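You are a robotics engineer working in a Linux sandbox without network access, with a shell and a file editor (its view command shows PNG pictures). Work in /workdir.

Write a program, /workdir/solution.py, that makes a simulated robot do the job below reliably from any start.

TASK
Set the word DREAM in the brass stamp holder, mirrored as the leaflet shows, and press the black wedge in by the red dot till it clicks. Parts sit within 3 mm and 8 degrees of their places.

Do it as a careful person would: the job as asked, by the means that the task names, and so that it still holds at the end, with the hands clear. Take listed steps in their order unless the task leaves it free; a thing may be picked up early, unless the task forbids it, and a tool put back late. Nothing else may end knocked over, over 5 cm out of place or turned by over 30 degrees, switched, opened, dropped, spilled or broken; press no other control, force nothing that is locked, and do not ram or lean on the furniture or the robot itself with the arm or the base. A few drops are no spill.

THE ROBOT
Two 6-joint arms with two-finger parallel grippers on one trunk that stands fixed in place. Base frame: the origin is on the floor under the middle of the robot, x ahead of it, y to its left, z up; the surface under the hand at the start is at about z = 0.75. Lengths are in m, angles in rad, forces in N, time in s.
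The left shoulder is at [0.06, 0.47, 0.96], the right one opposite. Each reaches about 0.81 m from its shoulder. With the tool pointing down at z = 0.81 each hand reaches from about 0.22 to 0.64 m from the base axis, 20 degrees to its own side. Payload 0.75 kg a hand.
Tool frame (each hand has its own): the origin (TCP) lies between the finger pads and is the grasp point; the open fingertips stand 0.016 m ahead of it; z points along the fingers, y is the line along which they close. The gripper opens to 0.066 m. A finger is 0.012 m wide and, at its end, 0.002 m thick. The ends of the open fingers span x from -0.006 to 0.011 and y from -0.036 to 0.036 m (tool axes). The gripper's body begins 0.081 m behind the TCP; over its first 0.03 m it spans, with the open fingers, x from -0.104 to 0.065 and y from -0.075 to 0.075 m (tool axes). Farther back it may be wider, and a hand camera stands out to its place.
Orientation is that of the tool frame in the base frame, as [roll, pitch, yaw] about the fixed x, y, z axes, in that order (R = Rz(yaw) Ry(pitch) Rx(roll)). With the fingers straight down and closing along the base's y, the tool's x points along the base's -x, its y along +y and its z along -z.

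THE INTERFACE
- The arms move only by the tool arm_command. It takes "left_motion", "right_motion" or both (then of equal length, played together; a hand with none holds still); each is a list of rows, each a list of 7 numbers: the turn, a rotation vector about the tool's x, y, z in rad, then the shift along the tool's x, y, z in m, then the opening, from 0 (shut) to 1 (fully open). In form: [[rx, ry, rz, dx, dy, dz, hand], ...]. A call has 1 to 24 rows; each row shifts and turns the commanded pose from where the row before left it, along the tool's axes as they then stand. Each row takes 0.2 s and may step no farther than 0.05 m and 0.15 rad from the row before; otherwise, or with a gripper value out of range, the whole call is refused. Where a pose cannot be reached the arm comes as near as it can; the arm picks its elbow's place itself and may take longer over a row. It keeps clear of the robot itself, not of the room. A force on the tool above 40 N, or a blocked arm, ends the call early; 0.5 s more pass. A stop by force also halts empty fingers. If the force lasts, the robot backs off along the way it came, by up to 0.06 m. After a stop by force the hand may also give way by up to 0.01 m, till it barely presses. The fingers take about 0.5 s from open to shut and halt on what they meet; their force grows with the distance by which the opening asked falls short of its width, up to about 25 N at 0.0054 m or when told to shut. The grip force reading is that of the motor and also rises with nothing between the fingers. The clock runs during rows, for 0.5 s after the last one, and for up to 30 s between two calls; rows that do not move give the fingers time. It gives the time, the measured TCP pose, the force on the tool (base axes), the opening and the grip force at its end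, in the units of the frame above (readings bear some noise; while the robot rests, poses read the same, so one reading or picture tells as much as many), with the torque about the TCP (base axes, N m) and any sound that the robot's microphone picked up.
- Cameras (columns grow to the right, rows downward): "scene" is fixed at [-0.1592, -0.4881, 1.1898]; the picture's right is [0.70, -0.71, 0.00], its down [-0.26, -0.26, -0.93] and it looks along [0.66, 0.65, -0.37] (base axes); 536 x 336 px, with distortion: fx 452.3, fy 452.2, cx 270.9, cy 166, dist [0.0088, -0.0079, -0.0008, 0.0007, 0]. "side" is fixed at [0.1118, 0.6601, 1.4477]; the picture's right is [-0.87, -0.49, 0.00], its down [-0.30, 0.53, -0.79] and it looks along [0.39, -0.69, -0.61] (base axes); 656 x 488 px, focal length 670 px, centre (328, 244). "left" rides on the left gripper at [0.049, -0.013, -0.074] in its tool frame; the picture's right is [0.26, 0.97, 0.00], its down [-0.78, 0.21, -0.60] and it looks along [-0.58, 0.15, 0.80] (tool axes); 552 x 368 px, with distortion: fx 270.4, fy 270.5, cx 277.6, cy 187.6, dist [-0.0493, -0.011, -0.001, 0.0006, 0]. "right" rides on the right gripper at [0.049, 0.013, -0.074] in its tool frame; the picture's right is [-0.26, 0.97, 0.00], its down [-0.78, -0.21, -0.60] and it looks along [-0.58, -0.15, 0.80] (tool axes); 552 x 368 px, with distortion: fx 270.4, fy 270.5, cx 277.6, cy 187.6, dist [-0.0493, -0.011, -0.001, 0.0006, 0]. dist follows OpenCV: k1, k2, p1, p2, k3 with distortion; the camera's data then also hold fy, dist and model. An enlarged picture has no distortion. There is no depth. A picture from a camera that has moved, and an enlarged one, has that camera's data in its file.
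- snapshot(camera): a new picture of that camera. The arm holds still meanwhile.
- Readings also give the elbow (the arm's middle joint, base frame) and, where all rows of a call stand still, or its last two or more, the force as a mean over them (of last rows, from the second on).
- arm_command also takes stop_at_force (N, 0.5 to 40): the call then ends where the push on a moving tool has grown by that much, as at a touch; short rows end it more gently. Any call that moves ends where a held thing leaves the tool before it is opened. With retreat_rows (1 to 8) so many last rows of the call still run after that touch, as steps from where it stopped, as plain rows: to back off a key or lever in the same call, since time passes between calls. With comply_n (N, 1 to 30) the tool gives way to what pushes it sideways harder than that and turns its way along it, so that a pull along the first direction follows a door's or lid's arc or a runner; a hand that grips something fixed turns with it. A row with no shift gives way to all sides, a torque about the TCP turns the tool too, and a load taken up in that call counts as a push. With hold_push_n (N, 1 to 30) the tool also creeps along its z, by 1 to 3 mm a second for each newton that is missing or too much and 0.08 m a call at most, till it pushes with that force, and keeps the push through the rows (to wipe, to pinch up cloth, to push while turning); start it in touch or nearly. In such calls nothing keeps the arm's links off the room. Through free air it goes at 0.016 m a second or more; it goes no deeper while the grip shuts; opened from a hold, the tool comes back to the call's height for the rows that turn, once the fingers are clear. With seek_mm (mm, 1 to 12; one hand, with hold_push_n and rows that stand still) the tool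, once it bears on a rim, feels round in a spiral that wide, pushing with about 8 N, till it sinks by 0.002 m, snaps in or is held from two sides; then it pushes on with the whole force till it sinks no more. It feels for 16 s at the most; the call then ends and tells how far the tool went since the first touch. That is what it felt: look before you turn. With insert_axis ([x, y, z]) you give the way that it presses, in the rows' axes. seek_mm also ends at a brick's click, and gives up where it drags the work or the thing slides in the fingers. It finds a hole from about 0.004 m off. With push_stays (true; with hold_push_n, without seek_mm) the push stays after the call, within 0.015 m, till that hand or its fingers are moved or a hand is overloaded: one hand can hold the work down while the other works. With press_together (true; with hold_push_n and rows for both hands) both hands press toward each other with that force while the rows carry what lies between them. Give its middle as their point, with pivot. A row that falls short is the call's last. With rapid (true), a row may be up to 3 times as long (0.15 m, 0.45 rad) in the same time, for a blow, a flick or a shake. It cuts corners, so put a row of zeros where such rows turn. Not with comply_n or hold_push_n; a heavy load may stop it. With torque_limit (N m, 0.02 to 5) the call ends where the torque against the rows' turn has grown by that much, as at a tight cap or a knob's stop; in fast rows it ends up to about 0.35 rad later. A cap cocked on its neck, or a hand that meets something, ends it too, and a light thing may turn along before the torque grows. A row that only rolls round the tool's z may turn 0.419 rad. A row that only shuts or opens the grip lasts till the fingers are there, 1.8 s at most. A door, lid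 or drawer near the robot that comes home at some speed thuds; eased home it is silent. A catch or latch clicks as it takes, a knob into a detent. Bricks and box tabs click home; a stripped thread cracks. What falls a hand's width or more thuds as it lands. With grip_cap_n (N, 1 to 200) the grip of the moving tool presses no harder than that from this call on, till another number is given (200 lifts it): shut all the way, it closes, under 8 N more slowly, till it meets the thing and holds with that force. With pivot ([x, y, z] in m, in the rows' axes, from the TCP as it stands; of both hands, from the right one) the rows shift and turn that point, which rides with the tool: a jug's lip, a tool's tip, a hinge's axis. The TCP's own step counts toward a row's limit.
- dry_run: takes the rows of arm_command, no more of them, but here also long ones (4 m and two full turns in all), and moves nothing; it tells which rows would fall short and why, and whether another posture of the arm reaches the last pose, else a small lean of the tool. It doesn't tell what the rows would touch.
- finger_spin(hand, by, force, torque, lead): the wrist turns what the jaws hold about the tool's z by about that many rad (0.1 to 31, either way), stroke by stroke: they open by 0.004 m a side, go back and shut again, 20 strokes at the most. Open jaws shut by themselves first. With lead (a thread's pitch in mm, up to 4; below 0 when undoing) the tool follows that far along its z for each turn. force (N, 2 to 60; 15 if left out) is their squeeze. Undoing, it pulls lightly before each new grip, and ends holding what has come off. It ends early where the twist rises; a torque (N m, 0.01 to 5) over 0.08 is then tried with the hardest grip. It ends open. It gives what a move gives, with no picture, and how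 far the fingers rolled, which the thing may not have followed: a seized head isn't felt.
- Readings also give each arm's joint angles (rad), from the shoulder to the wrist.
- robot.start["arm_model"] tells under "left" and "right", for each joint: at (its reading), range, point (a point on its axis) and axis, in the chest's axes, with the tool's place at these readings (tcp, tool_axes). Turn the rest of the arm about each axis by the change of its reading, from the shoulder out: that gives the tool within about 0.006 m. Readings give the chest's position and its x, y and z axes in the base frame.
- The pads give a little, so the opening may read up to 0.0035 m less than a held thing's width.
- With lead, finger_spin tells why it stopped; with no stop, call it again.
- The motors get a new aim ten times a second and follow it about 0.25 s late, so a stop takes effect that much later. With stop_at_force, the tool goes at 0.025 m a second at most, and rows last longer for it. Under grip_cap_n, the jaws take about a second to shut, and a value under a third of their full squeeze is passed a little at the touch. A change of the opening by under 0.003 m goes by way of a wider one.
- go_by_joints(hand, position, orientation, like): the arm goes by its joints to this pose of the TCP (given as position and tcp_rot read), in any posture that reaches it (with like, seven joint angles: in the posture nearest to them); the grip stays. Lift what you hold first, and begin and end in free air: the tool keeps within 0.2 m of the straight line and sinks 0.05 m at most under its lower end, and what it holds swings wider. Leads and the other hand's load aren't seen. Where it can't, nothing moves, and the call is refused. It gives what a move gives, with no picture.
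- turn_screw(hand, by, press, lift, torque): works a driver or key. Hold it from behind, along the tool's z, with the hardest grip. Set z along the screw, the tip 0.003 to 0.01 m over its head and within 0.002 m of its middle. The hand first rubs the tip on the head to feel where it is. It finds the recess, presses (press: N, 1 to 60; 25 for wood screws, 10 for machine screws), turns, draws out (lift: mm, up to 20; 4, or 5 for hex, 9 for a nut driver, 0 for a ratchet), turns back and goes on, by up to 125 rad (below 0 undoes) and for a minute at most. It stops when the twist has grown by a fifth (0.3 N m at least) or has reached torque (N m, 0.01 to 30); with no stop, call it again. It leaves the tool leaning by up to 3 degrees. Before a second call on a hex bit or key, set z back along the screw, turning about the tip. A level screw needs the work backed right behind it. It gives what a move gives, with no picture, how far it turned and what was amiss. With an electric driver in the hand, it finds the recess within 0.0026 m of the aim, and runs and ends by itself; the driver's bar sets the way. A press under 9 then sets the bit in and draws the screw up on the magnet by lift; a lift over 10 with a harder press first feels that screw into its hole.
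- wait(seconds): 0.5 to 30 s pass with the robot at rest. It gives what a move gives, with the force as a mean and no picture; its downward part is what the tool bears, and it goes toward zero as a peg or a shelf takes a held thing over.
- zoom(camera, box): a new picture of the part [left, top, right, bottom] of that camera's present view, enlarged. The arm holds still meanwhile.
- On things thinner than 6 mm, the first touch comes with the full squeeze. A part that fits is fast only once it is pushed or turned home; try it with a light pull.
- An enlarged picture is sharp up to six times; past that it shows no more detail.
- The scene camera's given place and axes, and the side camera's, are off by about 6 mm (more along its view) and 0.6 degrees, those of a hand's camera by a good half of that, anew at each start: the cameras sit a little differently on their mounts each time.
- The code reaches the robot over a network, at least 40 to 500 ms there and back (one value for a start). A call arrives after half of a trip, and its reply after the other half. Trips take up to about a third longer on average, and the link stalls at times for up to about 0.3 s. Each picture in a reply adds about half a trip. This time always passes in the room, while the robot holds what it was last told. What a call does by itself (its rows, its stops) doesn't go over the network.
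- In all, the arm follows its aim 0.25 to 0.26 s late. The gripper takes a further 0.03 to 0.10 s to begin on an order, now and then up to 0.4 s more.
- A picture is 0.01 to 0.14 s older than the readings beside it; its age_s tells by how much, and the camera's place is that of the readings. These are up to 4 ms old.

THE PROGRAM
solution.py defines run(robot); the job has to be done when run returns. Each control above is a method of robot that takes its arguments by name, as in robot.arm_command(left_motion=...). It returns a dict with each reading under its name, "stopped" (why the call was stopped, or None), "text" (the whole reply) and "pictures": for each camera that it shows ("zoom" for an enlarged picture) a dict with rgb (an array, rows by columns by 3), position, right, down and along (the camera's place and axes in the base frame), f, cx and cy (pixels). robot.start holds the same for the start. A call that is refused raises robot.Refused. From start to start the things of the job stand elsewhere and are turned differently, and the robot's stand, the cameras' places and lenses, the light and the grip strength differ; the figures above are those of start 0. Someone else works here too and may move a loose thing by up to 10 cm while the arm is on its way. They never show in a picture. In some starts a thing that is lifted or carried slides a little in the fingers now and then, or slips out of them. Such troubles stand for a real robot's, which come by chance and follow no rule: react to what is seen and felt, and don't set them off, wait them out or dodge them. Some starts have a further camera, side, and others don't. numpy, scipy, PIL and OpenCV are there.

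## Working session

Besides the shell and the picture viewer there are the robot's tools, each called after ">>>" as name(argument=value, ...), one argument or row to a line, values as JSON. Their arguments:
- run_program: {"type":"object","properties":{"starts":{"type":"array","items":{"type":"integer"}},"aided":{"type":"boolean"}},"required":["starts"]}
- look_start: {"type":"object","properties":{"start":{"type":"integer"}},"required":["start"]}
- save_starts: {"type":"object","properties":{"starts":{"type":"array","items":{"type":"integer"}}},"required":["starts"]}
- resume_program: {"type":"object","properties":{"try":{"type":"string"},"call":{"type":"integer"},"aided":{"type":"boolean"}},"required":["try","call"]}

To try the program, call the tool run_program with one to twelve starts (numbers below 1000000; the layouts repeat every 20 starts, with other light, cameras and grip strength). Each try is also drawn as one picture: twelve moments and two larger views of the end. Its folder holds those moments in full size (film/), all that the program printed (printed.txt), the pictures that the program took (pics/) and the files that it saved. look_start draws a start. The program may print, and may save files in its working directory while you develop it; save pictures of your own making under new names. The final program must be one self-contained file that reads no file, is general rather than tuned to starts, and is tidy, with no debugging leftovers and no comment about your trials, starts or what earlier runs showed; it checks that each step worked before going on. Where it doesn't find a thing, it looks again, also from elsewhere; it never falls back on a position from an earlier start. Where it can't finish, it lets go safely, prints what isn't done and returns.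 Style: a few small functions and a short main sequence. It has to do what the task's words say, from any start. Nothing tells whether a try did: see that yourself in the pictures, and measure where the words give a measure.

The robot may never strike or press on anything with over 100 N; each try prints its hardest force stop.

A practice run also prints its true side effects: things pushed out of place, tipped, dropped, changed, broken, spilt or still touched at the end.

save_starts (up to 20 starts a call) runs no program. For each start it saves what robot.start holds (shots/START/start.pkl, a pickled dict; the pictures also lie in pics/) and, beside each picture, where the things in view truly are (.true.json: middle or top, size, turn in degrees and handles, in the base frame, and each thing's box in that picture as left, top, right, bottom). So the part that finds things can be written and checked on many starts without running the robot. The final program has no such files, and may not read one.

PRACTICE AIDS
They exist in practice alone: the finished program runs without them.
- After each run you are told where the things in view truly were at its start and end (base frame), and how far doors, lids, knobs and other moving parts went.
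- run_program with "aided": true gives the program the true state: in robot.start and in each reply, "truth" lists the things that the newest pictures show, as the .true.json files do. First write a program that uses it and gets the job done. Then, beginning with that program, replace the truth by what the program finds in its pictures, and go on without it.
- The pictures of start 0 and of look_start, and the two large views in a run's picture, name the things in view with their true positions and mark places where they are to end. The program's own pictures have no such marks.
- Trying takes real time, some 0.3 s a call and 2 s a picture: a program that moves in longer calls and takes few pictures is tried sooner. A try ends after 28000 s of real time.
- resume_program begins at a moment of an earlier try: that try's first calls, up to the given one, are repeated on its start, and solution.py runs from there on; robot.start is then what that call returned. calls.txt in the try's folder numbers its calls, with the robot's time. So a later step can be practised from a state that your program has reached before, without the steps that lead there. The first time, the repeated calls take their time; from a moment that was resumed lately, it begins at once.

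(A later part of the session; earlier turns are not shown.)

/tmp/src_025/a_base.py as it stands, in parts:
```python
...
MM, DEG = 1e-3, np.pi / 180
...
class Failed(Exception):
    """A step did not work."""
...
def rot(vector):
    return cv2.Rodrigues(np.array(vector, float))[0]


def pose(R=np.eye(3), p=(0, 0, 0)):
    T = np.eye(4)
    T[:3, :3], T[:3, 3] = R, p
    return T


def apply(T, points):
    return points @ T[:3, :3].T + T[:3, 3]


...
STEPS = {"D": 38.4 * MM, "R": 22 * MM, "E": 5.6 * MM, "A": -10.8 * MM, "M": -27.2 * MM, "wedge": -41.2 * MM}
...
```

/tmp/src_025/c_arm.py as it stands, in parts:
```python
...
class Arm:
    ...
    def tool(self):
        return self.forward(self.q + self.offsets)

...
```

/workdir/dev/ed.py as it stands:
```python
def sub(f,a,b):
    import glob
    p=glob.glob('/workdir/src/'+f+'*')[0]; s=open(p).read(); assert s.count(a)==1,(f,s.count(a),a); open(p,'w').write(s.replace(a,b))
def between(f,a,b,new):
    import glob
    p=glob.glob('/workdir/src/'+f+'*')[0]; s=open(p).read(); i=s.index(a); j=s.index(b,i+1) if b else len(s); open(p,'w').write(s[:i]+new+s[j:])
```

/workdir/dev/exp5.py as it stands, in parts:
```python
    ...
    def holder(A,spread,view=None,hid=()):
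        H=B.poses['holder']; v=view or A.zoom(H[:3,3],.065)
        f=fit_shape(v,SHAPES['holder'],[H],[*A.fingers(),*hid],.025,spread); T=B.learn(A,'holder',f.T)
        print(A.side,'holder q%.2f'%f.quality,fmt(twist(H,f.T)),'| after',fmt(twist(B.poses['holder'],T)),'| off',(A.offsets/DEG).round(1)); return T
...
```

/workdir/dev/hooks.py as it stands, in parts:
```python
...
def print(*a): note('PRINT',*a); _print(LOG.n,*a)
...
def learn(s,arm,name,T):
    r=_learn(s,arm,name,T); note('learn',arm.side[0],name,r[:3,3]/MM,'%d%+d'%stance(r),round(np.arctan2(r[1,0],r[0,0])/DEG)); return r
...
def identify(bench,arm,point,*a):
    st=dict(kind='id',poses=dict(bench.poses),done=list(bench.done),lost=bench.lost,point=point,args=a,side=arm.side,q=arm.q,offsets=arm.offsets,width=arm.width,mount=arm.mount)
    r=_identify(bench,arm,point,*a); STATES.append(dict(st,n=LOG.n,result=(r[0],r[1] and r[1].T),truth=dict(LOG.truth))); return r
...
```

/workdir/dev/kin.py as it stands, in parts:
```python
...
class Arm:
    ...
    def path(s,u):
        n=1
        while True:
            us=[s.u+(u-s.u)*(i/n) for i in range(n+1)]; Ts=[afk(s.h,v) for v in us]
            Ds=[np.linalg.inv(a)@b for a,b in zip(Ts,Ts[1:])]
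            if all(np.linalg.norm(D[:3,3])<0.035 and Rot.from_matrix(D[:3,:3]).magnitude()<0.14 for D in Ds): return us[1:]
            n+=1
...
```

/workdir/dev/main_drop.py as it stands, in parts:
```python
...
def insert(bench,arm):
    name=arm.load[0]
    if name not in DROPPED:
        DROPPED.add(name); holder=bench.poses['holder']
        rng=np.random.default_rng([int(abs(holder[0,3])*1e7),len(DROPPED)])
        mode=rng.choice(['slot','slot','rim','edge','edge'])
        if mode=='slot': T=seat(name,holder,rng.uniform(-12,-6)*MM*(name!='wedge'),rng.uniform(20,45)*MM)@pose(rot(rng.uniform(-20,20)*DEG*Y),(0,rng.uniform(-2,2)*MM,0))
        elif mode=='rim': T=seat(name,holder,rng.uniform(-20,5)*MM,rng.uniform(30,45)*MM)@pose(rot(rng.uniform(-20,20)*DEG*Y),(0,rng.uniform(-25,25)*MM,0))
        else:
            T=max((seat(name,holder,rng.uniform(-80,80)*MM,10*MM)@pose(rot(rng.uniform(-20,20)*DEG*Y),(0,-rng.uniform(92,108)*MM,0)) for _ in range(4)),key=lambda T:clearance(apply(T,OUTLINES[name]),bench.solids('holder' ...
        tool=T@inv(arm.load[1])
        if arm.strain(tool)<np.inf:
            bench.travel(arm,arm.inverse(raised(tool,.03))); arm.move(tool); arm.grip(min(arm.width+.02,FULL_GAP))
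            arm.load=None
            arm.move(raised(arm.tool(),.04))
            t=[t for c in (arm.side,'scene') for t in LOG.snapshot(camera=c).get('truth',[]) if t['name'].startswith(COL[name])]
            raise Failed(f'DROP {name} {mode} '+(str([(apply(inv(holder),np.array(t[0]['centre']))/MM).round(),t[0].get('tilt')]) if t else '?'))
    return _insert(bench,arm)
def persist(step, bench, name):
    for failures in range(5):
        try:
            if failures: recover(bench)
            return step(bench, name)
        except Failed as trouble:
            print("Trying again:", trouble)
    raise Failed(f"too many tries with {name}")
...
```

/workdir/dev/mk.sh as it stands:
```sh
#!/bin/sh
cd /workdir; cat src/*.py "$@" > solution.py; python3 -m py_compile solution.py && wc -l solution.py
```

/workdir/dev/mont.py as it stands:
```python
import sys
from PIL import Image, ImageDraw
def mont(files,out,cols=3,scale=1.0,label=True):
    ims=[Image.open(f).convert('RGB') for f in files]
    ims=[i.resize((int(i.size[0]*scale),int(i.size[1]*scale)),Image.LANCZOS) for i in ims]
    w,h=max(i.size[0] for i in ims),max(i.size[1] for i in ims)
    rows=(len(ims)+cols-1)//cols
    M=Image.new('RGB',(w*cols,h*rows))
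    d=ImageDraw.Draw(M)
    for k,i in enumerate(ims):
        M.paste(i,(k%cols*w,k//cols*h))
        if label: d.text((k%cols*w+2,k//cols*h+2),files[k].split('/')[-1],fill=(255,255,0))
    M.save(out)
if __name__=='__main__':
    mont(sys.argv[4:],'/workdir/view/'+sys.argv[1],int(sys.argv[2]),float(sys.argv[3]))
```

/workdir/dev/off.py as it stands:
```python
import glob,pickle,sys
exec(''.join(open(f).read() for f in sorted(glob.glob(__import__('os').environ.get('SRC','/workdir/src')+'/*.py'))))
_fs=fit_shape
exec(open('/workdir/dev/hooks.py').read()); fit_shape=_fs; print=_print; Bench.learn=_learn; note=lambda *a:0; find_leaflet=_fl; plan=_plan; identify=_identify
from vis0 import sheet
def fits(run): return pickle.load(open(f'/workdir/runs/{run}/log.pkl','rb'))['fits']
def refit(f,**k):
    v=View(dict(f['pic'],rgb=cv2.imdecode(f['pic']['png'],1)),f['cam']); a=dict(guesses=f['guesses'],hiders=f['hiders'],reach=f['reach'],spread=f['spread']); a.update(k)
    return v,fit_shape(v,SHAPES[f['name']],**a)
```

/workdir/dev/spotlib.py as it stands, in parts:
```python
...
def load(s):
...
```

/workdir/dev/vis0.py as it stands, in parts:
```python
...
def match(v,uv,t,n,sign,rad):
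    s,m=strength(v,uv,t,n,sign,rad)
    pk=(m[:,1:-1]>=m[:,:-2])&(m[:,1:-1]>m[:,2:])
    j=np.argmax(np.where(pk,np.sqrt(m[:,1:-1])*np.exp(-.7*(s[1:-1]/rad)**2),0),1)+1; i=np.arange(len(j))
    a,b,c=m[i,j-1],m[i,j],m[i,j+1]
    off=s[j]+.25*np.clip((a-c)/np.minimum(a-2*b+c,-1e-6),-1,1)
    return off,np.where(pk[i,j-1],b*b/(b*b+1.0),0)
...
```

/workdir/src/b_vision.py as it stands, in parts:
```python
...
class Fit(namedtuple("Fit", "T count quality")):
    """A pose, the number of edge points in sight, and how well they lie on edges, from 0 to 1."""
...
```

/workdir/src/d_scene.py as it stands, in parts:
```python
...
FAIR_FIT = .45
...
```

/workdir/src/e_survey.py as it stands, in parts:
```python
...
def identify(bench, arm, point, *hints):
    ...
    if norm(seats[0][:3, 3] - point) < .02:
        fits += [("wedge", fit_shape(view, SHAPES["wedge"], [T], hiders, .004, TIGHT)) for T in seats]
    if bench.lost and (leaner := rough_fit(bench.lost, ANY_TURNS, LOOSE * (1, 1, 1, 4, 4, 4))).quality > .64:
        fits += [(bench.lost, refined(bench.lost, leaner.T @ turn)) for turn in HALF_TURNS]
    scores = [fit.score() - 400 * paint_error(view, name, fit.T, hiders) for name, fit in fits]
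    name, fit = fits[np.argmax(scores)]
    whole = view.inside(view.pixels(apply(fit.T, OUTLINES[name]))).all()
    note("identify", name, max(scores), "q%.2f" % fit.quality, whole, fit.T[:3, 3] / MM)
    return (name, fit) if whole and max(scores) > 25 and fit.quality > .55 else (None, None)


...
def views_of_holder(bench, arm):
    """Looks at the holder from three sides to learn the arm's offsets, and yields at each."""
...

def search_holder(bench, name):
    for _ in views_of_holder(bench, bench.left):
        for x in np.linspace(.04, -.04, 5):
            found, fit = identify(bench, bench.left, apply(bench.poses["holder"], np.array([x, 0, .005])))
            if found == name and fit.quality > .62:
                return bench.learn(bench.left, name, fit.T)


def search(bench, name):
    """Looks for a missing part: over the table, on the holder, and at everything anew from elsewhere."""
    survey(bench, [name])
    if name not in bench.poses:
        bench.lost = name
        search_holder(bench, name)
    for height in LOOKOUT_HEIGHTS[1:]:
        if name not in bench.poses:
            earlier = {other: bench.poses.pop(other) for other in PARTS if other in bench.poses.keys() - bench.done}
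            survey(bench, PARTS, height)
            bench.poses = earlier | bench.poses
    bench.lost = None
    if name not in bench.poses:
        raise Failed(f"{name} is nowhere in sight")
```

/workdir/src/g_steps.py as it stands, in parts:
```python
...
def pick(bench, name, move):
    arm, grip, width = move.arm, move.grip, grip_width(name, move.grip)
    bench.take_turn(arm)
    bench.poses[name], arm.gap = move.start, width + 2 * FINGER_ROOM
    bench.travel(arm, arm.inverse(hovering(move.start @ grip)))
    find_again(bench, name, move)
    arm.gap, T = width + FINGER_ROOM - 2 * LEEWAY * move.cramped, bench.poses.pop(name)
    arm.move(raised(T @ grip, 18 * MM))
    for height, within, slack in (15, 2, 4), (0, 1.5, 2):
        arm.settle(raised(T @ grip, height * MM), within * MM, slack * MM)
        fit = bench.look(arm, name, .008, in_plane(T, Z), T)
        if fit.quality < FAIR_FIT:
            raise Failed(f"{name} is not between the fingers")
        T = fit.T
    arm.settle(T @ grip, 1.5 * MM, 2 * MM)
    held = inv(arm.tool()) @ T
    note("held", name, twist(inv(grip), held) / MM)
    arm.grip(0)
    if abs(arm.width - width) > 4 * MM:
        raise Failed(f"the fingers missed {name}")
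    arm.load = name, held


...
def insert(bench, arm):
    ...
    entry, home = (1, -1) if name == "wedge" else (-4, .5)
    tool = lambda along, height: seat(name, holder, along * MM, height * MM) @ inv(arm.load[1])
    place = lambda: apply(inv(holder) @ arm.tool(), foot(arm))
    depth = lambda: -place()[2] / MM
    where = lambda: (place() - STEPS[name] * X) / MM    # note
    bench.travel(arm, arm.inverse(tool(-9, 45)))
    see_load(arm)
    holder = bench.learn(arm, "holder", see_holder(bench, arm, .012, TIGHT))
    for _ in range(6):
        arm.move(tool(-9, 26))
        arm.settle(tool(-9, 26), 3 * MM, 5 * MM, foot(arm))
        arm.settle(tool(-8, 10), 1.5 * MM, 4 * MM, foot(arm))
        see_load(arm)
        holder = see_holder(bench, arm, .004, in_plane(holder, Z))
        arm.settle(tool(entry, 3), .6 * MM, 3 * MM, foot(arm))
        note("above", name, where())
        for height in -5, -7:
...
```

```bash
cd /workdir; f(){ awk -v a=$2 -v b=$3 '$1>=a && $1<=b' runs/$1/trace.txt | grep -v "leaflet\|q0.[0-4].*\(True\|False\)" | cut -c1-100; echo; }; f 029_start70 62 126 | grep -v "fit "; f 029_start67 228 260 | grep -v "fit ";  f 029_start63 222 275;  f 029_start63 442 575 | grep -v "fit "; f 029_start63 755 931 | grep -v "learn\|fit holder" 
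```

```text
62 PRINT Trying again: DROP D slot [array([10., -5.,  6.]), 70]
67 identify A 24.8 q0.51 True [ 411.6 -223.7  762.8]
92 learn l holder [504.2  -9.7 781.7] 2+1 -90
93 identify D 30.4 q0.68 True [505.9 -26.4 781.4]
93 learn l D [505.9 -26.4 781.4] 2-1 153
93 PRINT Trying again: no way to take D
125 learn l holder [504.1  -9.4 781.3] 2+1 -90
126 identify D 26.3 q0.67 True [506.2 -30.  773.6]
126 learn l D [506.2 -30.  773.6] 2-1 -32
126 PRINT Trying again: no way to take D

228 PRINT Trying again: DROP R slot [array([22., -1.,  6.]), 52]
257 learn l holder [ 502.7 -108.2  782.1] 2+1 -90
258 identify R 132.4 q0.77 True [ 500.2 -129.   788.6]
258 learn l R [ 500.2 -129.   788.6] 1+1 -90
258 PRINT Trying again: no way to take R

222 PRINT Trying again: DROP R edge [array([ -33., -144.,  -22.]), 90]
227 identify R 80.1 q0.63 True [367.3  20.4 763.9]
227 learn r R [367.3  19.9 763.4] 1-1 88
228 identify A 27.5 q0.54 True [ 416.2 -225.   763.2]
228 move R right c1.7 at [0.367 0.02 ] h178 l-40 -> [ 0.33 -0.24]
230 fit R q0.47 s45
230 identify R 129.9 q0.74 True [367.1  21.2 761.9]
230 learn r R [366.5  21.3 760.9] 1-1 87
235 fit R q0.43 s37
235 PRINT Trying again: R is not between the fingers
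243 identify R 75.7 q0.62 True [367.3  21.2 762. ]
243 learn r R [367.5  20.9 761.7] 1-1 88
244 identify A 28.8 q0.54 True [ 415.4 -225.1  761.8]
244 move R right c1.7 at [0.368 0.021] h178 l-40 -> [ 0.33 -0.24]
246 fit R q0.47 s44
246 identify R 129.3 q0.74 True [366.5  21.6 760.9]
246 learn r R [366.3  21.2 760.4] 1-1 87
251 fit R q0.43 s37
251 PRINT Trying again: R is not between the fingers
259 identify R 88.7 q0.69 True [366.7  20.2 763.1]
259 learn r R [366.8  19.7 762.6] 1+1 -93
260 identify A 24.1 q0.52 True [ 414.6 -225.1  763.2]
260 move R right c1.9 at [0.367 0.02 ] h177 l-40 -> [ 0.33 -0.24]
262 fit R q0.75 s133
262 identify R 131.3 q0.75 True [366.3  21.  760.3]
262 learn r R [366.2  20.8 760.1] 1+1 -93
267 fit R q0.70 s141
269 fit R q0.69 s137
269 held R [ 0.3 -0.9  1.2  4.9  2.2  7.1]
273 fit R q0.79 s137
273 load R [ 0.1  0.  -0.4 -0.2  0.2  0.1] q0.79

442 PRINT Trying again: DROP A slot [array([-33.,   0.,   7.]), 68]
448 identify A 26.0 q0.53 True [ 419.2 -224.7  763.1]
473 learn l holder [508.4 -12.7 781.5] 2+1 -90
476 identify A 42.6 q0.82 True [515.8   6.  782.1]
476 learn l A [515.8   6.  782.1] 2-1 -72
476 PRINT Trying again: no way to take A
484 identify A 24.8 q0.53 True [ 418.7 -225.6  762.3]
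510 learn l holder [508.  -12.5 781.2] 2+1 -90
513 identify A 41.7 q0.79 True [515.    5.9 782.9]
513 learn l A [515.    5.9 782.9] 2-1 107
513 PRINT Trying again: no way to take A
521 identify A 25.1 q0.53 True [ 418.5 -225.   762.8]
547 learn l holder [507.5 -11.9 780.9] 2+1 -90
550 identify A 30.9 q0.61 True [514.7   5.6 784.1]
551 identify A 48.0 q0.60 True [519.8  14.5 785.5]
552 identify A 63.9 q0.66 True [511.   19.5 792.2]
552 learn l A [511.   19.5 792.2] 1-1 -63
552 move A left c4.1 at [0.511 0.019] h-150 l-11 -> [0.29 0.03]
554 identify A 74.1 q0.70 True [510.8  18.1 789.7]
554 learn l A [510.8  18.1 789.7] 1-1 -62
561 held A [-0.8  0.7  0.3 -6.  -6.7  9.6]
565 load A [-0.1  1.   0.5  0.9 -0.1 -0.1] q0.70
572 move A right c1.8 at [0.285 0.035] h110 l40 -> [ 0.27 -0.14]

755 PRINT Trying again: DROP wedge edge [array([  11., -113.,  -21.]), 90]
764 identify A 25.0 q0.53 True [ 419.1 -225.4  763.2]
792 identify wedge 22.8 q0.51 True [398.7 -27.8 754. ]
804 identify wedge -10.1 q0.60 True [507.6 -50.8 781.8]
805 identify D 50.0 q0.61 True [511.1 -53.1 785.6]
808 fit wedge q0.27 s-17
808 fit wedge q0.41 s12
808 fit wedge q0.37 s3
815 identify M -68.2 q0.50 True [505.3  16.8 788.4]
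816 fit wedge q0.47 s29
816 fit wedge q0.55 s48
816 fit wedge q0.37 s4
816 identify R 38.7 q0.61 True [496.6  31.9 797.8]
821 identify R 26.1 q0.54 True [504.7 -49.2 788.8]
822 identify R 23.5 q0.72 True [505.4 -21.4 782.3]
823 identify wedge 33.7 q0.56 True [506.2   4.1 794.4]
824 identify R -22.3 q0.57 True [513.5  26.  790.6]
825 fit wedge q0.55 s43
825 fit wedge q0.55 s43
825 fit wedge q0.43 s15
825 identify R 49.7 q0.61 True [514.5  35.9 788.2]
831 identify F 110.1 q0.81 True [548.2 175.4 776.3]
832 identify A 19.7 q0.51 True [ 418.  -226.6  759.9]
835 identify wedge 41.3 q0.53 True [398.  -26.9 769.8]
836 identify K 129.9 q0.79 True [ 548.3 -195.8  773.2]
837 identify P 113.4 q0.77 True [461.7 111.9 772.9]
840 identify wedge 62.6 q0.73 False [401.7 -22.9 758. ]
844 identify wedge 69.9 q0.73 True [398.7 -19.8 755.1]
844 move wedge right c3.5 at [ 0.399 -0.02 ] h-1 l24 -> [ 0.33 -0.24]
846 fit wedge q0.71 s62
846 identify wedge 60.1 q0.71 True [398.5 -22.  757.6]
851 fit wedge q0.63 s68
857 fit wedge q0.69 s71
862 held wedge [-2.4 -3.  -1.1  4.  -1.5  5.2]
867 fit wedge q0.56 s37
867 load wedge [ 1.9  0.9  0.3 -0.7 -0.1  2. ] q0.56
875 move wedge right c1.0 at [ 0.331 -0.24 ] h-60 l-40 -> seat
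877 fit wedge q0.63 s75
877 identify wedge 73.8 q0.63 True [ 327.8 -238.7  753.9]
881 fit wedge q0.55 s66
885 fit wedge q0.43 s27
885 PRINT Trying again: wedge is not between the fingers
893 identify A 26.6 q0.54 True [ 417.2 -225.8  762.7]
899 identify wedge 74.6 q0.77 True [ 331.6 -242.7  751. ]
899 move wedge right c1.0 at [ 0.332 -0.243] h-60 l-40 -> seat
902 fit wedge q0.64 s76
902 identify wedge 74.3 q0.64 True [ 330.2 -242.7  758.4]
906 fit wedge q0.59 s80
908 fit wedge q0.44 s29
908 PRINT Trying again: wedge is not between the fingers
916 identify A 27.0 q0.54 True [ 414.9 -226.1  762.4]
919 identify A 2.8 q0.52 True [ 705.9 -192.2  764.6]
922 identify wedge 73.1 q0.76 True [ 330.2 -242.7  750.3]
922 move wedge right c1.0 at [ 0.331 -0.243] h-60 l-40 -> seat
925 fit wedge q0.65 s78
925 identify wedge 77.8 q0.65 True [ 327.7 -237.7  754.5]
929 fit wedge q0.58 s77
931 fit wedge q0.43 s24
931 PRINT Trying again: wedge is not between the fingers
```

```bash
cd /workdir && python3 dev/mont.py m.png 4 0.7 runs/029_start70/dbg/{093,126}.jpg runs/029_start67/dbg/258.jpg runs/029_start63/dbg/{476,230,235,262,554,877,881,885,908}.jpg
```

```text
(no output)
```

View /workdir/view/m.png

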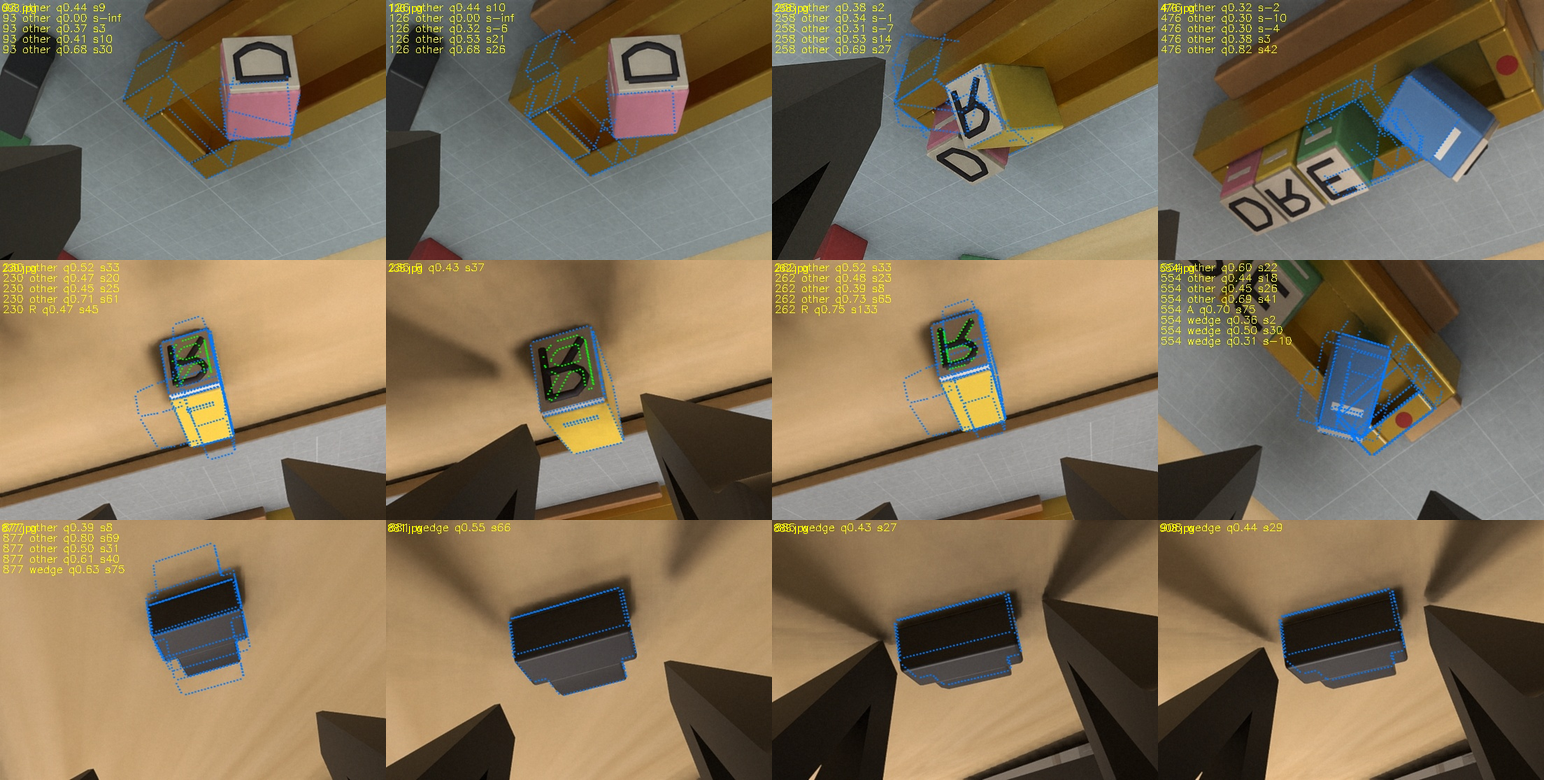

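```bash
cd /workdir && cat > dev/t48.py <<'E'
import glob,pickle,re,numpy as np
np.set_printoptions(suppress=True,precision=3)
for t in sorted(glob.glob('runs/*/trace.txt')):
    L=open(t).read().split('\n')
    for i,l in enumerate(L):
        if 'left the tool' in l:
            n=int(l.split()[0]); side='right' if 'right hand' in l else 'left'
            name=[x.split()[2] for x in L[:i] if x.split()[1]=='move'][-1]
            log=pickle.load(open(t[:-9]+'log.pkl','rb'))['log']; p=np.array(log[n-1][2][side+'_position'])
            last=[x.split()[1] for x in L[:i] if x.split()[1] in('held','load','above','in')][-1]
            nxt=[x for x in L[i:] if re.match(rf'\d+ learn . {name} ',x)]; H=[x for x in L[:i] if 'learn' in x and 'holder' in x][-1]
            print(t[5:-10],n,name,last,p,'->',nxt[0].split(name,1)[1] if nxt else None,'H',H.split('holder')[1][:16])
E
python3 dev/t48.py
```

```text
014_start10 62 D load [ 0.507 -0.05   0.835] -> None H  [507.8  -7.8 78
016_start10 292 wedge held [ 0.474 -0.118  0.894] ->  [436.3 -11.9 759.1] 0+1 95 H  [510.3  -9.7 78
017_start21 194 E held [ 0.441 -0.278  0.863] ->  [ 437.6 -270.4  773.9] 2+1 -156 H  [ 505.5 -106.1 
017_start21 267 A held [ 0.456 -0.142  0.874] ->  [ 444.6 -132.5  772. ] 2+1 -35 H  [ 503.3 -107.7 
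017_start22 243 A held [0.405 0.011 0.868] ->  [338.8  54.8 760.9] 0-1 -28 H  [505.4 -60.7 78
021_start34 179 E held [ 0.363 -0.245  0.843] ->  [ 331.9 -244.3  764.3] 2+1 0 H  [547.1 -57.9 78
021_start35 301 M held [ 0.394 -0.004  0.87 ] ->  [314.  -19.8 763.3] 2+1 -117 H  [502.7  -8.  78
026_start62 159 E held [ 0.503 -0.241  0.859] -> None H  [506.9 -60.1 78
026_start68 66 D load [ 0.506 -0.044  0.843] ->  [502.8 -16.5 780.6] 0+1 -173 H  [501.7 -11.1 78
028_start70 146 R held [ 0.37  -0.028  0.846] ->  [369.5 -30.9 759.7] 0-1 -156 H  [507.2  -7.3 78
029_start67 110 D held [ 0.263 -0.227  0.856] ->  [ 232.  -238.2  761.4] 1-1 99 H  [ 501.3 -111.6 
```

```bash
cd /workdir && for t in runs/02[14-9]*/trace.txt; do r=$(echo $t | cut -d/ -f2); [ $r = 026_start62 ] && continue; grep identify $t | tr -d '[]' | awk -v r=$r '$4>25 && $4<62 && substr($5,2)>=0.55 && $6=="True" {printf "%s:%s %s %d %s (%d,%d,%d); ", substr(r,1,3) substr(r,10),$1,$3,$4,$5,$7,$8,$9}'; done; echo; cat runs/02[14-7]*/trace.txt | grep identify | tr -d '[]' | awk '$4>=62 && $6=="True" {n[$3]++; if($4<80) m[$3]++} END{for(k in n) print k,n[k],m[k]}' | tr '\n' ';'
```

```text
02132:40 wedge 57 q0.66 (445,18,769); 02132:42 E 57 q0.76 (626,163,752); 02134:36 F 59 q0.65 (582,128,773); 02138:83 R 33 q0.71 (617,-249,762); 02139:123 E 52 q0.55 (368,-175,762); 02139:125 E 59 q0.60 (368,-175,762); 02139:130 E 59 q0.58 (368,-175,762); 02139:147 E 52 q0.64 (314,-136,758); 02444:113 A 25 q0.56 (402,-228,775); 02549:43 A 40 q0.55 (410,-222,762); 02549:129 A 40 q0.55 (412,-221,761); 02549:145 A 39 q0.55 (412,-221,762); 02549:209 A 41 q0.55 (412,-221,762); 02549:212 E 38 q0.56 (497,137,772); 02549:232 A 42 q0.56 (412,-222,761); 02549:280 A 41 q0.55 (413,-221,761); 02549:296 A 40 q0.55 (413,-222,762); 02552:38 wedge 59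 q0.63 (446,19,770); 02552:42 E 58 q0.75 (625,162,752); 02552:126 E 57 q0.67 (632,158,761); 02555:42 F 60 q0.64 (535,176,772); 02556:41 D 56 q0.60 (525,-261,757); 02557:237 wedge 44 q0.59 (402,-161,756); 02559:133 E 57 q0.67 (367,-176,765); 02560:38 F 59 q0.64 (538,174,772); 02649:43 A 41 q0.55 (412,-224,761); 02669:36 F 61 q0.65 (538,176,774); 02670:40 wedge 57 q0.60 (463,-96,767); 02670:44 F 51 q0.63 (543,178,771); 02671:200 A 37 q0.56 (402,-224,773); 02865:71 A 26 q0.55 (400,-219,772); 02865:111 A 29 q0.56 (400,-218,773); 02865:151 A 27 q0.55 (400,-219,768); 02865:191 A 29 q0.56 (400,-218,773); 02865:222 R 48 q0.63 (498,-42,799); 02870:37 F 51 q0.64 (538,174,769); 02870:42 wedge 57 q0.60 (464,-95,767); 02963:476 A 42 q0.82 (515,6,782); 02963:513 A 41 q0.79 (515,5,782); 02963:550 A 30 q0.61 (514,5,784); 02963:551 A 48 q0.60 (519,14,785); 02963:805 D 50 q0.61 (511,-53,785); 02963:816 R 38 q0.61 (496,31,797); 02963:823 wedge 33 q0.56 (506,4,794); 02963:825 R 49 q0.61 (514,35,788); 02963:846 wedge 60 q0.71 (398,-22,757); 02963:939 A 29 q0.55 (415,-226,761); 02965:173 A 29 q0.56 (399,-221,772); 02965:279 A 30 q0.56 (403,-219,770); 02965:562 R 33 q0.58 (488,0,790); 02965:569 R 36 q0.73 (494,-44,782); 02965:570 R 26 q0.68 (494,-38,782); 02965:571 R 56 q0.80 (494,-5,783); 02965:572 R 33 q0.65 (503,36,793); 02965:573 R 34 q0.65 (503,36,793); 02967:127 D 44 q0.58 (233,-241,766); 02970:45 F 52 q0.67 (542,176,770); 02970:93 D 30 q0.68 (505,-26,781); 02970:126 D 26 q0.67 (506,-30,773); 02970:159 D 29 q0.68 (505,-26,780); 02970:192 D 31 q0.70 (506,-27,780); 
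A 121 5;wedge 111 9;P 66 1;D 111 4;R 125 11;E 142 9;F 60 32;K 65 ;M 126 12;
```

```bash
cd /workdir && cat > /tmp/e.py <<'E'
import sys; sys.path.insert(0,'/workdir/dev')
from ed import *
sub('e_','max(scores) > 25','max(scores) > 45')
between('e_','def search_holder','def search(','''def search_holder(bench, arm, name):
    for _ in views_of_holder(bench, arm):
        points = apply(bench.poses["holder"], np.linspace((-.04, 0, .005), (.04, 0, .005), 5))
        fits = [fit for found, fit in (identify(bench, arm, point) for point in points) if found == name]
        if fits:
            bench.learn(arm, name, max(fits, key=Fit.score).T)
            return


''')
sub('e_','search_holder(bench, name)','search_holder(bench, bench.left, name)')
sub('g_','''        if fit.quality < FAIR_FIT:
            raise Failed(f"{name} is not between the fingers")
        T = fit.T
''','''        if fit.quality < .35:
            raise Failed(f"{name} is not between the fingers")
        T = fit.T if fit.quality > FAIR_FIT else T
''')
E
python3 /tmp/e.py
python3 - <<'E'
p='/workdir/dev/main_drop.py'; s=open(p).read()
s=s.replace("mode=rng.choice(['slot','slot','rim','edge','edge'])","mode=rng.choice(['slot','slot','lie','lie','rim','edge'])")
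s=s.replace("        elif mode=='rim'","        elif mode=='lie' and name in 'DRE': T=holder@pose(rot(-50*DEG*Y*(1 if arm.tool()[:3,2]@holder[:3,0]>0 else -1)),(STEPS[name]-.028,0,.012))\n        elif mode in('rim','lie')")
s=s.replace("range(5)","range(6)")
open(p,'w').write(s)
E
dev/mk.sh dev/hooks.py dev/main_drop.py
```

```text
1354 solution.py
```

>>> run_program(
  starts=[70,64,61,69],
  aided=true,
)

```text
start 70: the program ran to its end; ended at 1772 s after 694 calls; force stops 0; side effects: none; picture: runs/030_start70/film.png
truly, at the start (base frame, m): pink letter block middle [0.327, -0.047, 0.765], turned -24.0 degrees; yellow letter block middle [0.408, -0.13, 0.773], turned -151.0 degrees; green letter block middle [0.484, -0.146, 0.773], turned 5.0 degrees; blue letter block middle [0.456, 0.036, 0.773], turned -164.0 degrees; purple letter block middle [0.532, 0.14, 0.773], turned -9.0 degrees; locking wedge middle [0.468, -0.097, 0.771], turned -159.0 degrees; orange letter block middle [0.46, 0.115, 0.773], turned -90.0 degrees; red letter block middle [0.545, -0.195, 0.773], turned -90.0 degrees; brass stamp holder middle [0.505, -0.01, 0.77], turned -90.0 degrees; lettering board middle [0.505, -0.01, 0.757], turned -90.0 degrees; teal letter block middle [0.545, 0.175, 0.773], turned 90.0 degrees; stamp leaflet middle [0.758, -0.102, 0.883], turned -101.0 degrees
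truly, at the end (base frame, m): pink letter block middle [0.505, -0.049, 0.785], turned -90.0 degrees; yellow letter block middle [0.505, -0.033, 0.785], turned -90.0 degrees; green letter block middle [0.505, -0.017, 0.785], turned -90.0 degrees; blue letter block middle [0.505, -0.001, 0.785], turned -90.0 degrees; purple letter block middle [0.505, 0.015, 0.785], turned -90.0 degrees; locking wedge middle [0.505, 0.031, 0.784], turned 91.0 degrees; red letter block middle [0.545, -0.195, 0.773], turned -90.0 degrees; orange letter block middle [0.46, 0.115, 0.773], turned -90.0 degrees; teal letter block middle [0.545, 0.175, 0.773], turned 90.0 degrees
62 Trying again: DROP D slot [array([28.,  0.,  3.]), 0]
187 Trying again: DROP R slot [array([5., 2., 6.]), 61]
451 Trying again: DROP wedge rim [array([ -37., -119.,  -23.]), 106]
533 Trying again: wedge lies otherwise than it did
541 Trying again: wedge is no longer where it was
686 SOUND ['heard: snap']
694 calls 694 cpu 702

start 64: the program ran to its end; ended at 936 s after 316 calls; force stops 0; side effects: none; picture: runs/030_start64/film.png
truly, at the start (base frame, m): pink letter block middle [0.354, -0.089, 0.765], turned 165.0 degrees; yellow letter block middle [0.597, 0.171, 0.773], turned -135.0 degrees; green letter block middle [0.369, 0.059, 0.765], turned -153.0 degrees; blue letter block middle [0.418, -0.126, 0.773], turned 37.0 degrees; purple letter block middle [0.523, -0.299, 0.765], turned -82.0 degrees; locking wedge middle [0.438, 0.068, 0.771], turned 124.0 degrees; orange letter block middle [0.46, 0.115, 0.773], turned -90.0 degrees; brass stamp holder middle [0.505, -0.01, 0.77], turned -90.0 degrees; lettering board middle [0.505, -0.01, 0.757], turned -90.0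 degrees; teal letter block middle [0.545, 0.175, 0.773], turned 90.0 degrees; red letter block middle [0.545, -0.195, 0.773], turned -90.0 degrees; stamp leaflet middle [0.745, 0.046, 0.883], turned -87.0 degrees
truly, at the end (base frame, m): pink letter block middle [0.506, -0.049, 0.785], turned -90.0 degrees; yellow letter block middle [0.507, -0.016, 0.783], turned 0.0 degrees; green letter block middle [0.369, 0.059, 0.765], turned -153.0 degrees; blue letter block middle [0.418, -0.126, 0.773], turned 38.0 degrees; purple letter block middle [0.523, -0.299, 0.765], turned -82.0 degrees; locking wedge middle [0.438, 0.068, 0.771], turned 124.0 degrees; red letter block middle [0.545, -0.195, 0.773], turned -90.0 degrees; orange letter block middle [0.46, 0.115, 0.773], turned -90.0 degrees; teal letter block middle [0.545, 0.175, 0.773], turned 90.0 degrees
127 Trying again: DROP R lie [array([-0.,  6.,  1.]), 90]
164 Trying again: no way to take R
200 Trying again: no way to take R
237 Trying again: no way to take R
274 Trying again: no way to take R
312 Trying again: no way to take R
312 Not done: R, E, A, M, wedge (too many tries with R)
316 calls 316 cpu 378

start 61: the program ran to its end; ended at 2027 s after 722 calls; force stops 0; side effects: none; picture: runs/030_start61/film.png
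truly, at the start (base frame, m): pink letter block middle [0.452, -0.026, 0.773], turned 125.0 degrees; yellow letter block middle [0.562, 0.154, 0.765], turned -168.0 degrees; green letter block middle [0.437, -0.276, 0.773], turned -156.0 degrees; blue letter block middle [0.44, -0.134, 0.773], turned -35.0 degrees; purple letter block middle [0.539, 0.01, 0.773], turned -175.0 degrees; locking wedge middle [0.327, -0.206, 0.763], turned -148.0 degrees; orange letter block middle [0.46, 0.015, 0.773], turned -90.0 degrees; red letter block middle [0.545, -0.295, 0.773], turned -90.0 degrees; brass stamp holder middle [0.505, -0.11, 0.77], turned -90.0 degrees; teal letter block middle [0.545, 0.075, 0.773], turned 90.0 degrees; lettering board middle [0.505, -0.11, 0.757], turned -90.0 degrees
truly, at the end (base frame, m): pink letter block middle [0.506, -0.149, 0.785], turned -90.0 degrees; yellow letter block middle [0.506, -0.133, 0.785], turned -90.0 degrees; green letter block middle [0.506, -0.116, 0.785], turned -90.0 degrees; blue letter block middle [0.506, -0.085, 0.783], turned -180.0 degrees; purple letter block middle [0.539, 0.01, 0.773], turned -175.0 degrees; locking wedge middle [0.327, -0.206, 0.763], turned -148.0 degrees; red letter block middle [0.545, -0.295, 0.773], turned -90.0 degrees; slotted stand middle [0.505, 0.63, 0.76], turned -90.0 degrees; brass stamp holder middle [0.506, -0.11, 0.77], turned -90.0 degrees; lettering board middle [0.505, -0.11, 0.757], turned -90.0 degrees
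91 Trying again: DROP D slot [array([35.,  3.,  7.]), 60]
174 Trying again: D lies otherwise than it did
257 Trying again: DROP R rim [array([ 49., -52., -16.]), 90]
423 Trying again: R lies otherwise than it did
540 Trying again: DROP A slot [array([-18.,  -2.,   1.]), 90]
574 Trying again: no way to take A
610 Trying again: no way to take A
646 Trying again: no way to take A
682 Trying again: no way to take A
718 Trying again: no way to take A
718 Not done: A, M, wedge (too many tries with A)
722 calls 722 cpu 738

start 69: the program ran to its end; ended at 2169 s after 748 calls; force stops 1, the hardest at 45 N; side effects: none; picture: runs/030_start69/film.png
truly, at the start (base frame, m): pink letter block middle [0.632, -0.094, 0.765], turned -14.0 degrees; yellow letter block middle [0.47, -0.125, 0.773], turned -129.0 degrees; green letter block middle [0.497, 0.136, 0.773], turned 161.0 degrees; blue letter block middle [0.387, 0.178, 0.765], turned 89.0 degrees; purple letter block middle [0.598, -0.275, 0.765], turned 71.0 degrees; locking wedge middle [0.333, -0.112, 0.763], turned 74.0 degrees; red letter block middle [0.545, -0.195, 0.773], turned -90.0 degrees; orange letter block middle [0.46, 0.115, 0.773], turned -90.0 degrees; brass stamp holder middle [0.505, -0.01, 0.77], turned -90.0 degrees; lettering board middle [0.505, -0.01, 0.757], turned -90.0 degrees; teal letter block middle [0.545, 0.175, 0.773], turned 90.0 degrees
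truly, at the end (base frame, m): pink letter block middle [0.505, -0.049, 0.785], turned -90.0 degrees; yellow letter block middle [0.504, -0.033, 0.785], turned -89.0 degrees; green letter block middle [0.504, -0.017, 0.785], turned -90.0 degrees; blue letter block middle [0.505, 0.001, 0.785], turned -90.0 degrees; purple letter block middle [0.502, 0.021, 0.788], turned -90.0 degrees; locking wedge middle [0.333, -0.112, 0.763], turned 74.0 degrees; red letter block middle [0.545, -0.195, 0.773], turned -90.0 degrees; orange letter block middle [0.46, 0.115, 0.773], turned -90.0 degrees; teal letter block middle [0.545, 0.175, 0.773], turned 90.0 degrees
89 Trying again: DROP D edge [array([  17., -121.,  -24.]), 90]
120 Trying again: D is no longer where it was
160 Trying again: D lies otherwise than it did
214 Trying again: DROP R rim [array([17., -4.,  6.]), 56]
345 Trying again: stopped in row 4 (right hand): the force on the tool passed its limit at 45 N (the readings are from after the stop); the commanded pose is now the measured one
412 Trying again: DROP A slot [array([-15.,   0.,   3.]), 0]
522 Trying again: DROP M slot [array([-28.,  -3.,   6.]), 52]
575 Trying again: no way to take M
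613 Trying again: no way to take M
668 Trying again: no way to take M
706 Trying again: no way to take M
744 Trying again: no way to take M
744 Not done: M, wedge (too many tries with M)
748 calls 748 cpu 789
```

```bash
cd /workdir; f(){ awk -v a=$2 -v b=$3 '$1>=a && $1<=b' runs/$1/trace.txt | grep -v "leaflet\|identify.*q0.[0-4].*\(True\|False\)\|fit wedge" | cut -c1-100; echo; }; f 030_start69 240 375; f 030_start69 522 668 | grep "M \|PRINT";  f 030_start64 127 200 | grep "R \|PRINT"; f 030_start70 451 690 | grep "move\|PRINT\|learn . wedge"; python3 - <<'E'
import pickle,numpy as np
L=pickle.load(open('/workdir/runs/030_start69/log.pkl','rb'))['log']
for n in range(336,348):
    c,k,r=L[n]; print(n+1,c,r.get('right_position'),r.get('right_contact_force'),r.get('right_finger_gap'))
E
```

```text
243 fit holder q0.58 s175
243 learn l holder [505.6  -6.8 780.6] 2+1 -90
246 identify R 122.4 q0.76 True [505.1 -21.  791.7]
247 identify R 131.9 q0.77 True [505.8 -21.1 792.8]
248 learn l R [505.8 -21.1 792.8] 1+1 -93
248 move R right c5.1 at [ 0.506 -0.021] h180 l-37 -> [ 0.33 -0.24]
253 fit R q0.79 s154
253 identify R 152.4 q0.79 True [505.3 -23.2 789.2]
253 learn r R [505.3 -23.2 789.2] 1+1 -94
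257 fit R q0.76 s151
259 fit R q0.78 s172
261 held R [ -0.   -0.5  -0.4 -26.8 -63.1  28.3]
265 fit R q0.66 s118
265 load R [ 0.3  0.9  0.2  0.1 -0.  -0.1] q0.66
273 move R right c0.2 at [ 0.331 -0.24 ] h-180 l25 -> seat
275 fit R q0.83 s163
275 identify R 160.4 q0.83 True [ 331.3 -243.9  765.4]
275 learn r R [ 332.3 -242.9  765.4] 2+1 0
279 fit R q0.75 s165
281 fit R q0.76 s171
281 held R [  0.9  -0.4   0.  -13.3  -5.4   2.2]
285 fit R q0.79 s146
285 load R [ 0.1 -0.3  0.3 -0.1  0.3 -0.3] q0.79
286 fit holder q0.70 s147
286 learn r holder [506.2  -8.2 781.6] 2+1 -89
291 fit R q0.79 s143
291 load R [ 0.1 -0.2 -0.  -0.  -0.1 -0.1] q0.79
292 fit holder q0.66 s123
293 above R [-4.5  0.2  3.8]
295 in R [ -4.5  -0.1 -11. ]
297 slid R [ 0.6 -0.5 -7.5]
298 down R [  0.    0.3 -10.9]
302 fit holder q0.62 s161
303 fit R q0.81 s163
303 sits R [-2.3 -0.4  1.9 -0.2  0.8  0.4] q0.81
303 move E left c1.2 at [0.497 0.144] h-108 l-0 -> [0.33 0.  ]
308 fit E q0.76 s153
308 identify E 140.7 q0.76 True [496.7 139.7 772.5]
308 learn l E [496.7 139.8 772.7] 2+1 162
309 fit P q0.78 s145
309 learn l P [459.6 118.9 773.2] 2+1 -89
310 fit F q0.63 s10
310 learn l F [543.2 179.  774.6] 2+1 90
313 fit E q0.69 s139
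319 fit E q0.71 s143
319 held E [-1.1 -0.3 -1.1 -0.  14.2 -0.3]
324 fit E q0.74 s120
324 load E [ 0.1 -0.1 -0.4  0.1 -0.3 -0.1] q0.74
331 move E right c0.2 at [0.331 0.005] h100 l30 -> seat
336 fit E q0.87 s183
336 identify E 181.6 q0.87 True [331.    5.6 765. ]
336 learn r E [330.4   4.  764.6] 2+1 -80
339 fit E q0.82 s191
341 fit E q0.82 s181
341 held E [-0.7  0.8 -0.3 -3.6 14.2  1.3]
345 PRINT Trying again: stopped in row 4 (right hand): the force on the tool passed its limit at 45 
349 fit E q0.73 s114
349 load E [ 0.1 -0.   0.7 -0.  -0.2 -0.1] q0.73
357 move E right c0.2 at [ 0.329 -0.241] h-180 l30 -> seat
359 fit E q0.80 s137
359 identify E 140.8 q0.80 True [ 330.2 -240.4  765.2]
359 learn r E [ 330.  -240.4  765.2] 2+1 1
363 fit E q0.81 s186
365 fit E q0.83 s183
365 held E [  0.7  -0.6  -0.1 -18.8   7.   -0.6]
369 fit E q0.83 s133
369 load E [-0.  -0.3  0.4 -0.2  0.3 -0.2] q0.83
370 fit holder q0.63 s95
370 learn r holder [504.6 -10.3 781.7] 2+1 -89
373 fit E q0.83 s133
373 load E [-0.1 -0.3 -0.  -0.3  0.3 -0.2] q0.83
374 fit holder q0.66 s108

522 PRINT Trying again: DROP M slot [array([-28.,  -3.,   6.]), 52]
562 identify M 36.7 q0.51 True [496.1  27.6 795.1]
563 identify M 39.8 q0.72 True [503.9  25.2 786. ]
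572 identify M 96.1 q0.73 True [498.5  24.6 788. ]
575 learn l M [498.5  24.6 788. ] 1+1 -89
575 PRINT Trying again: no way to take M
609 identify M 104.5 q0.71 True [499.9  25.4 786.7]
610 identify M 24.0 q0.65 True [499.5  25.2 784.4]
613 identify M 28.2 q0.52 True [508.6 -48.  786.7]
613 learn l M [499.9  25.4 786.7] 1+1 -88
613 PRINT Trying again: no way to take M
656 identify M 39.0 q0.72 True [503.1  27.2 784.4]
665 identify M 93.0 q0.72 True [497.2  25.2 788.8]
668 learn l M [497.2  25.2 788.8] 1+1 -89
668 PRINT Trying again: no way to take M
127 PRINT Trying again: DROP R lie [array([-0.,  6.,  1.]), 90]
162 identify R 69.5 q0.71 True [504.7 -22.  785.4]
163 identify R 74.3 q0.71 True [505.3 -22.3 785.9]
164 learn l R [505.3 -22.3 785.9] 1+1 -1
164 PRINT Trying again: no way to take R
198 identify R 68.5 q0.70 True [504.9 -21.5 785.9]
199 identify R 53.1 q0.67 True [507.9 -24.6 783.3]
200 learn l R [504.9 -21.5 785.9] 1+1 -1
200 PRINT Trying again: no way to take R
451 PRINT Trying again: DROP wedge rim [array([ -37., -119.,  -23.]), 106]
529 learn r wedge [393.   33.  746.7] 0-1 22
530 move wedge right c5.0 at [0.393 0.033] h-152 l-14 -> [ 0.33 -0.24]
532 learn r wedge [396.5  30.2 759.8] 0+1 -166
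533 PRINT Trying again: wedge lies otherwise than it did
535 move wedge right c1.7 at [0.396 0.03 ] h-154 l-40 -> seat
541 PRINT Trying again: wedge is no longer where it was
612 learn r wedge [392.2  32.7 747.3] 0-1 23
613 move wedge left c4.7 at [0.392 0.033] h28 l14 -> [0.33 0.06]
618 learn l wedge [392.9  24.5 759.8] 0+1 -164
634 move wedge right c1.0 at [0.332 0.057] h-60 l-40 -> seat
639 learn r wedge [330.9  62.6 754.9] 0+1 -81
686 PRINT SOUND ['heard: snap']
337 zoom None None None
338 arm_command [0.3276, -0.0044, 0.7957] [-0.6, -2.8, 1.2] 0.0319
339 zoom None None None
340 arm_command [0.3269, -0.005, 0.7826] [0.2, -0.2, 0.8] 0.0319
341 zoom None None None
342 arm_command [0.3273, -0.0048, 0.7826] [-0.5, 0.2, 4.4] 0.0189
343 arm_command [0.3312, -0.0191, 0.8459] [2.4, 3.6, -1.0] 0.0189
344 arm_command [0.4891, 0.0068, 0.8507] [-13.0, -6.3, 24.3] 0.0189
345 arm_command [0.4953, 0.0091, 0.8533] [4.2, 2.5, 1.3] 0.0189
346 arm_command [0.4965, 0.0091, 0.8532] [-3.4, 0.9, 4.0] 0.0189
347 go_by_joints [0.4967, 0.009, 0.8533] [-2.5, -0.6, 7.0] 0.0189
348 arm_command [0.3537, -0.2487, 0.8397] [0.4, 0.8, 0.1] 0.0189
```

```bash
cd /workdir && python3 - <<'E'
import sys; sys.path.insert(0,'dev')
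from t45 import *
np.set_printoptions(precision=3,suppress=True)
d=pickle.load(open('/workdir/runs/030_start69/log.pkl','rb')); L=d['log']
for n in range(342,347):
    c,k,r=L[n]; print(n+1,r['time_s'],len(k.get('right_motion',[])),r['right_joint angles'],r['right_moment'],r['right_elbow'],r['left_position'],r['left_elbow'])
print(np.array(L[343][1]['right_motion'])[-8:]); print(np.array(L[344][1]['right_motion']))
st=[s for s in d['states'] if s['n']<=345][-1]; print({k:(T[:3,3]).round(3).tolist() for k,T in st['poses'].items()})
# largest free-air force readings in other runs
import glob
big=[]
for run in sorted(glob.glob('runs/02[4-7]*')):
    for n,(c,k,r) in enumerate(pickle.load(open(run+'/log.pkl','rb'))['log']):
        for s in 'left','right':
            if c=='arm_command' and s+'_motion' in k and r[s+'_position'][2]>.84 and norm(r[s+'_contact_force'])>22: big.append((round(norm(r[s+'_contact_force'])),run[5:],n+1,len(k[s+'_motion'])))
print(len(big),sorted(big)[::-1][:12])
E
ls runs/030_start69/film; sed -n 343,346p runs/030_start69/calls.txt
```

```text
343 813.5 8 [0.883, 0.559, 0.0, 1.581, 0.581, 0.768, 1.918] [0.06, -0.04, 0.01] [0.193, -0.3081, 1.183] [0.3024, 0.4033, 1.0096] [0.0109, 0.4853, 1.2619]
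344 817.8 18 [0.564, 1.021, 0.0, 1.206, 1.747, 1.084, 0.965] [-3.81, 0.73, -1.72] [0.3021, -0.3171, 1.0659] [0.3023, 0.4034, 1.0095] [0.0109, 0.4853, 1.2619]
345 819.3 6 [0.56, 1.04, 0.0, 1.169, 1.758, 1.093, 0.963] [-0.46, -0.08, 0.16] [0.305, -0.316, 1.0599] [0.3022, 0.4036, 1.0095] [0.0109, 0.4853, 1.2619]
346 820.5 2 [0.56, 1.04, 0.0, 1.168, 1.758, 1.087, 0.962] [-0.52, 0.3, -0.29] [0.305, -0.316, 1.0599] [0.3022, 0.4035, 1.0096] [0.0109, 0.4853, 1.2619]
347 821.5 0 [0.56, 1.04, 0.0, 1.168, 1.758, 1.086, 0.956] [-0.62, 0.29, -0.2] [0.3051, -0.316, 1.061] [0.3022, 0.4036, 1.0096] [0.0109, 0.4853, 1.2619]
[[-0.011  0.058 -0.003  0.001  0.011 -0.002  0.   ]
 [-0.016  0.059 -0.005  0.001  0.011 -0.003  0.   ]
 [-0.02   0.059 -0.007  0.     0.012 -0.004  0.   ]
 [-0.025  0.059 -0.009  0.     0.013 -0.004  0.   ]
 [-0.029  0.058 -0.011  0.     0.013 -0.005  0.   ]
 [-0.034  0.058 -0.013  0.     0.014 -0.006  0.   ]
 [-0.038  0.057 -0.015  0.     0.014 -0.006  0.   ]
 [ 0.     0.     0.     0.     0.     0.     0.   ]]
[[ 0.006  0.009  0.002  0.001 -0.002  0.003  0.   ]
 [-0.008 -0.009 -0.001 -0.011  0.002 -0.     0.   ]
 [-0.004 -0.005 -0.001 -0.011  0.001 -0.     0.   ]
 [-0.004 -0.005 -0.001 -0.011  0.001 -0.     0.   ]
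 [-0.004 -0.005 -0.001 -0.011  0.001 -0.     0.   ]
 [ 0.     0.     0.     0.     0.     0.     0.   ]]
{'holder': [0.506, -0.007, 0.782], 'leaflet': [0.77, 0.019, 0.75], 'F': [0.543, 0.179, 0.773], 'K': [0.546, -0.191, 0.773], 'M': [0.598, -0.27, 0.765], 'P': [0.46, 0.119, 0.773], 'wedge': [0.334, -0.109, 0.764], 'A': [0.385, 0.182, 0.765], 'D': [0.506, -0.045, 0.785], 'R': [0.506, -0.029, 0.785]}
1 [(24, '024_start44', 231, 4)]
00_0s.png
01_64s.png
02_118s.png
03_184s.png
04_311s.png
05_494s.png
06_775s.png
07_991s.png
08_1215s.png
09_1422s.png
10_1751s.png
11_2169s.png
343 813.5 s arm_command
344 817.8 s arm_command
345 819.3 s arm_command
346 820.5 s arm_command
```

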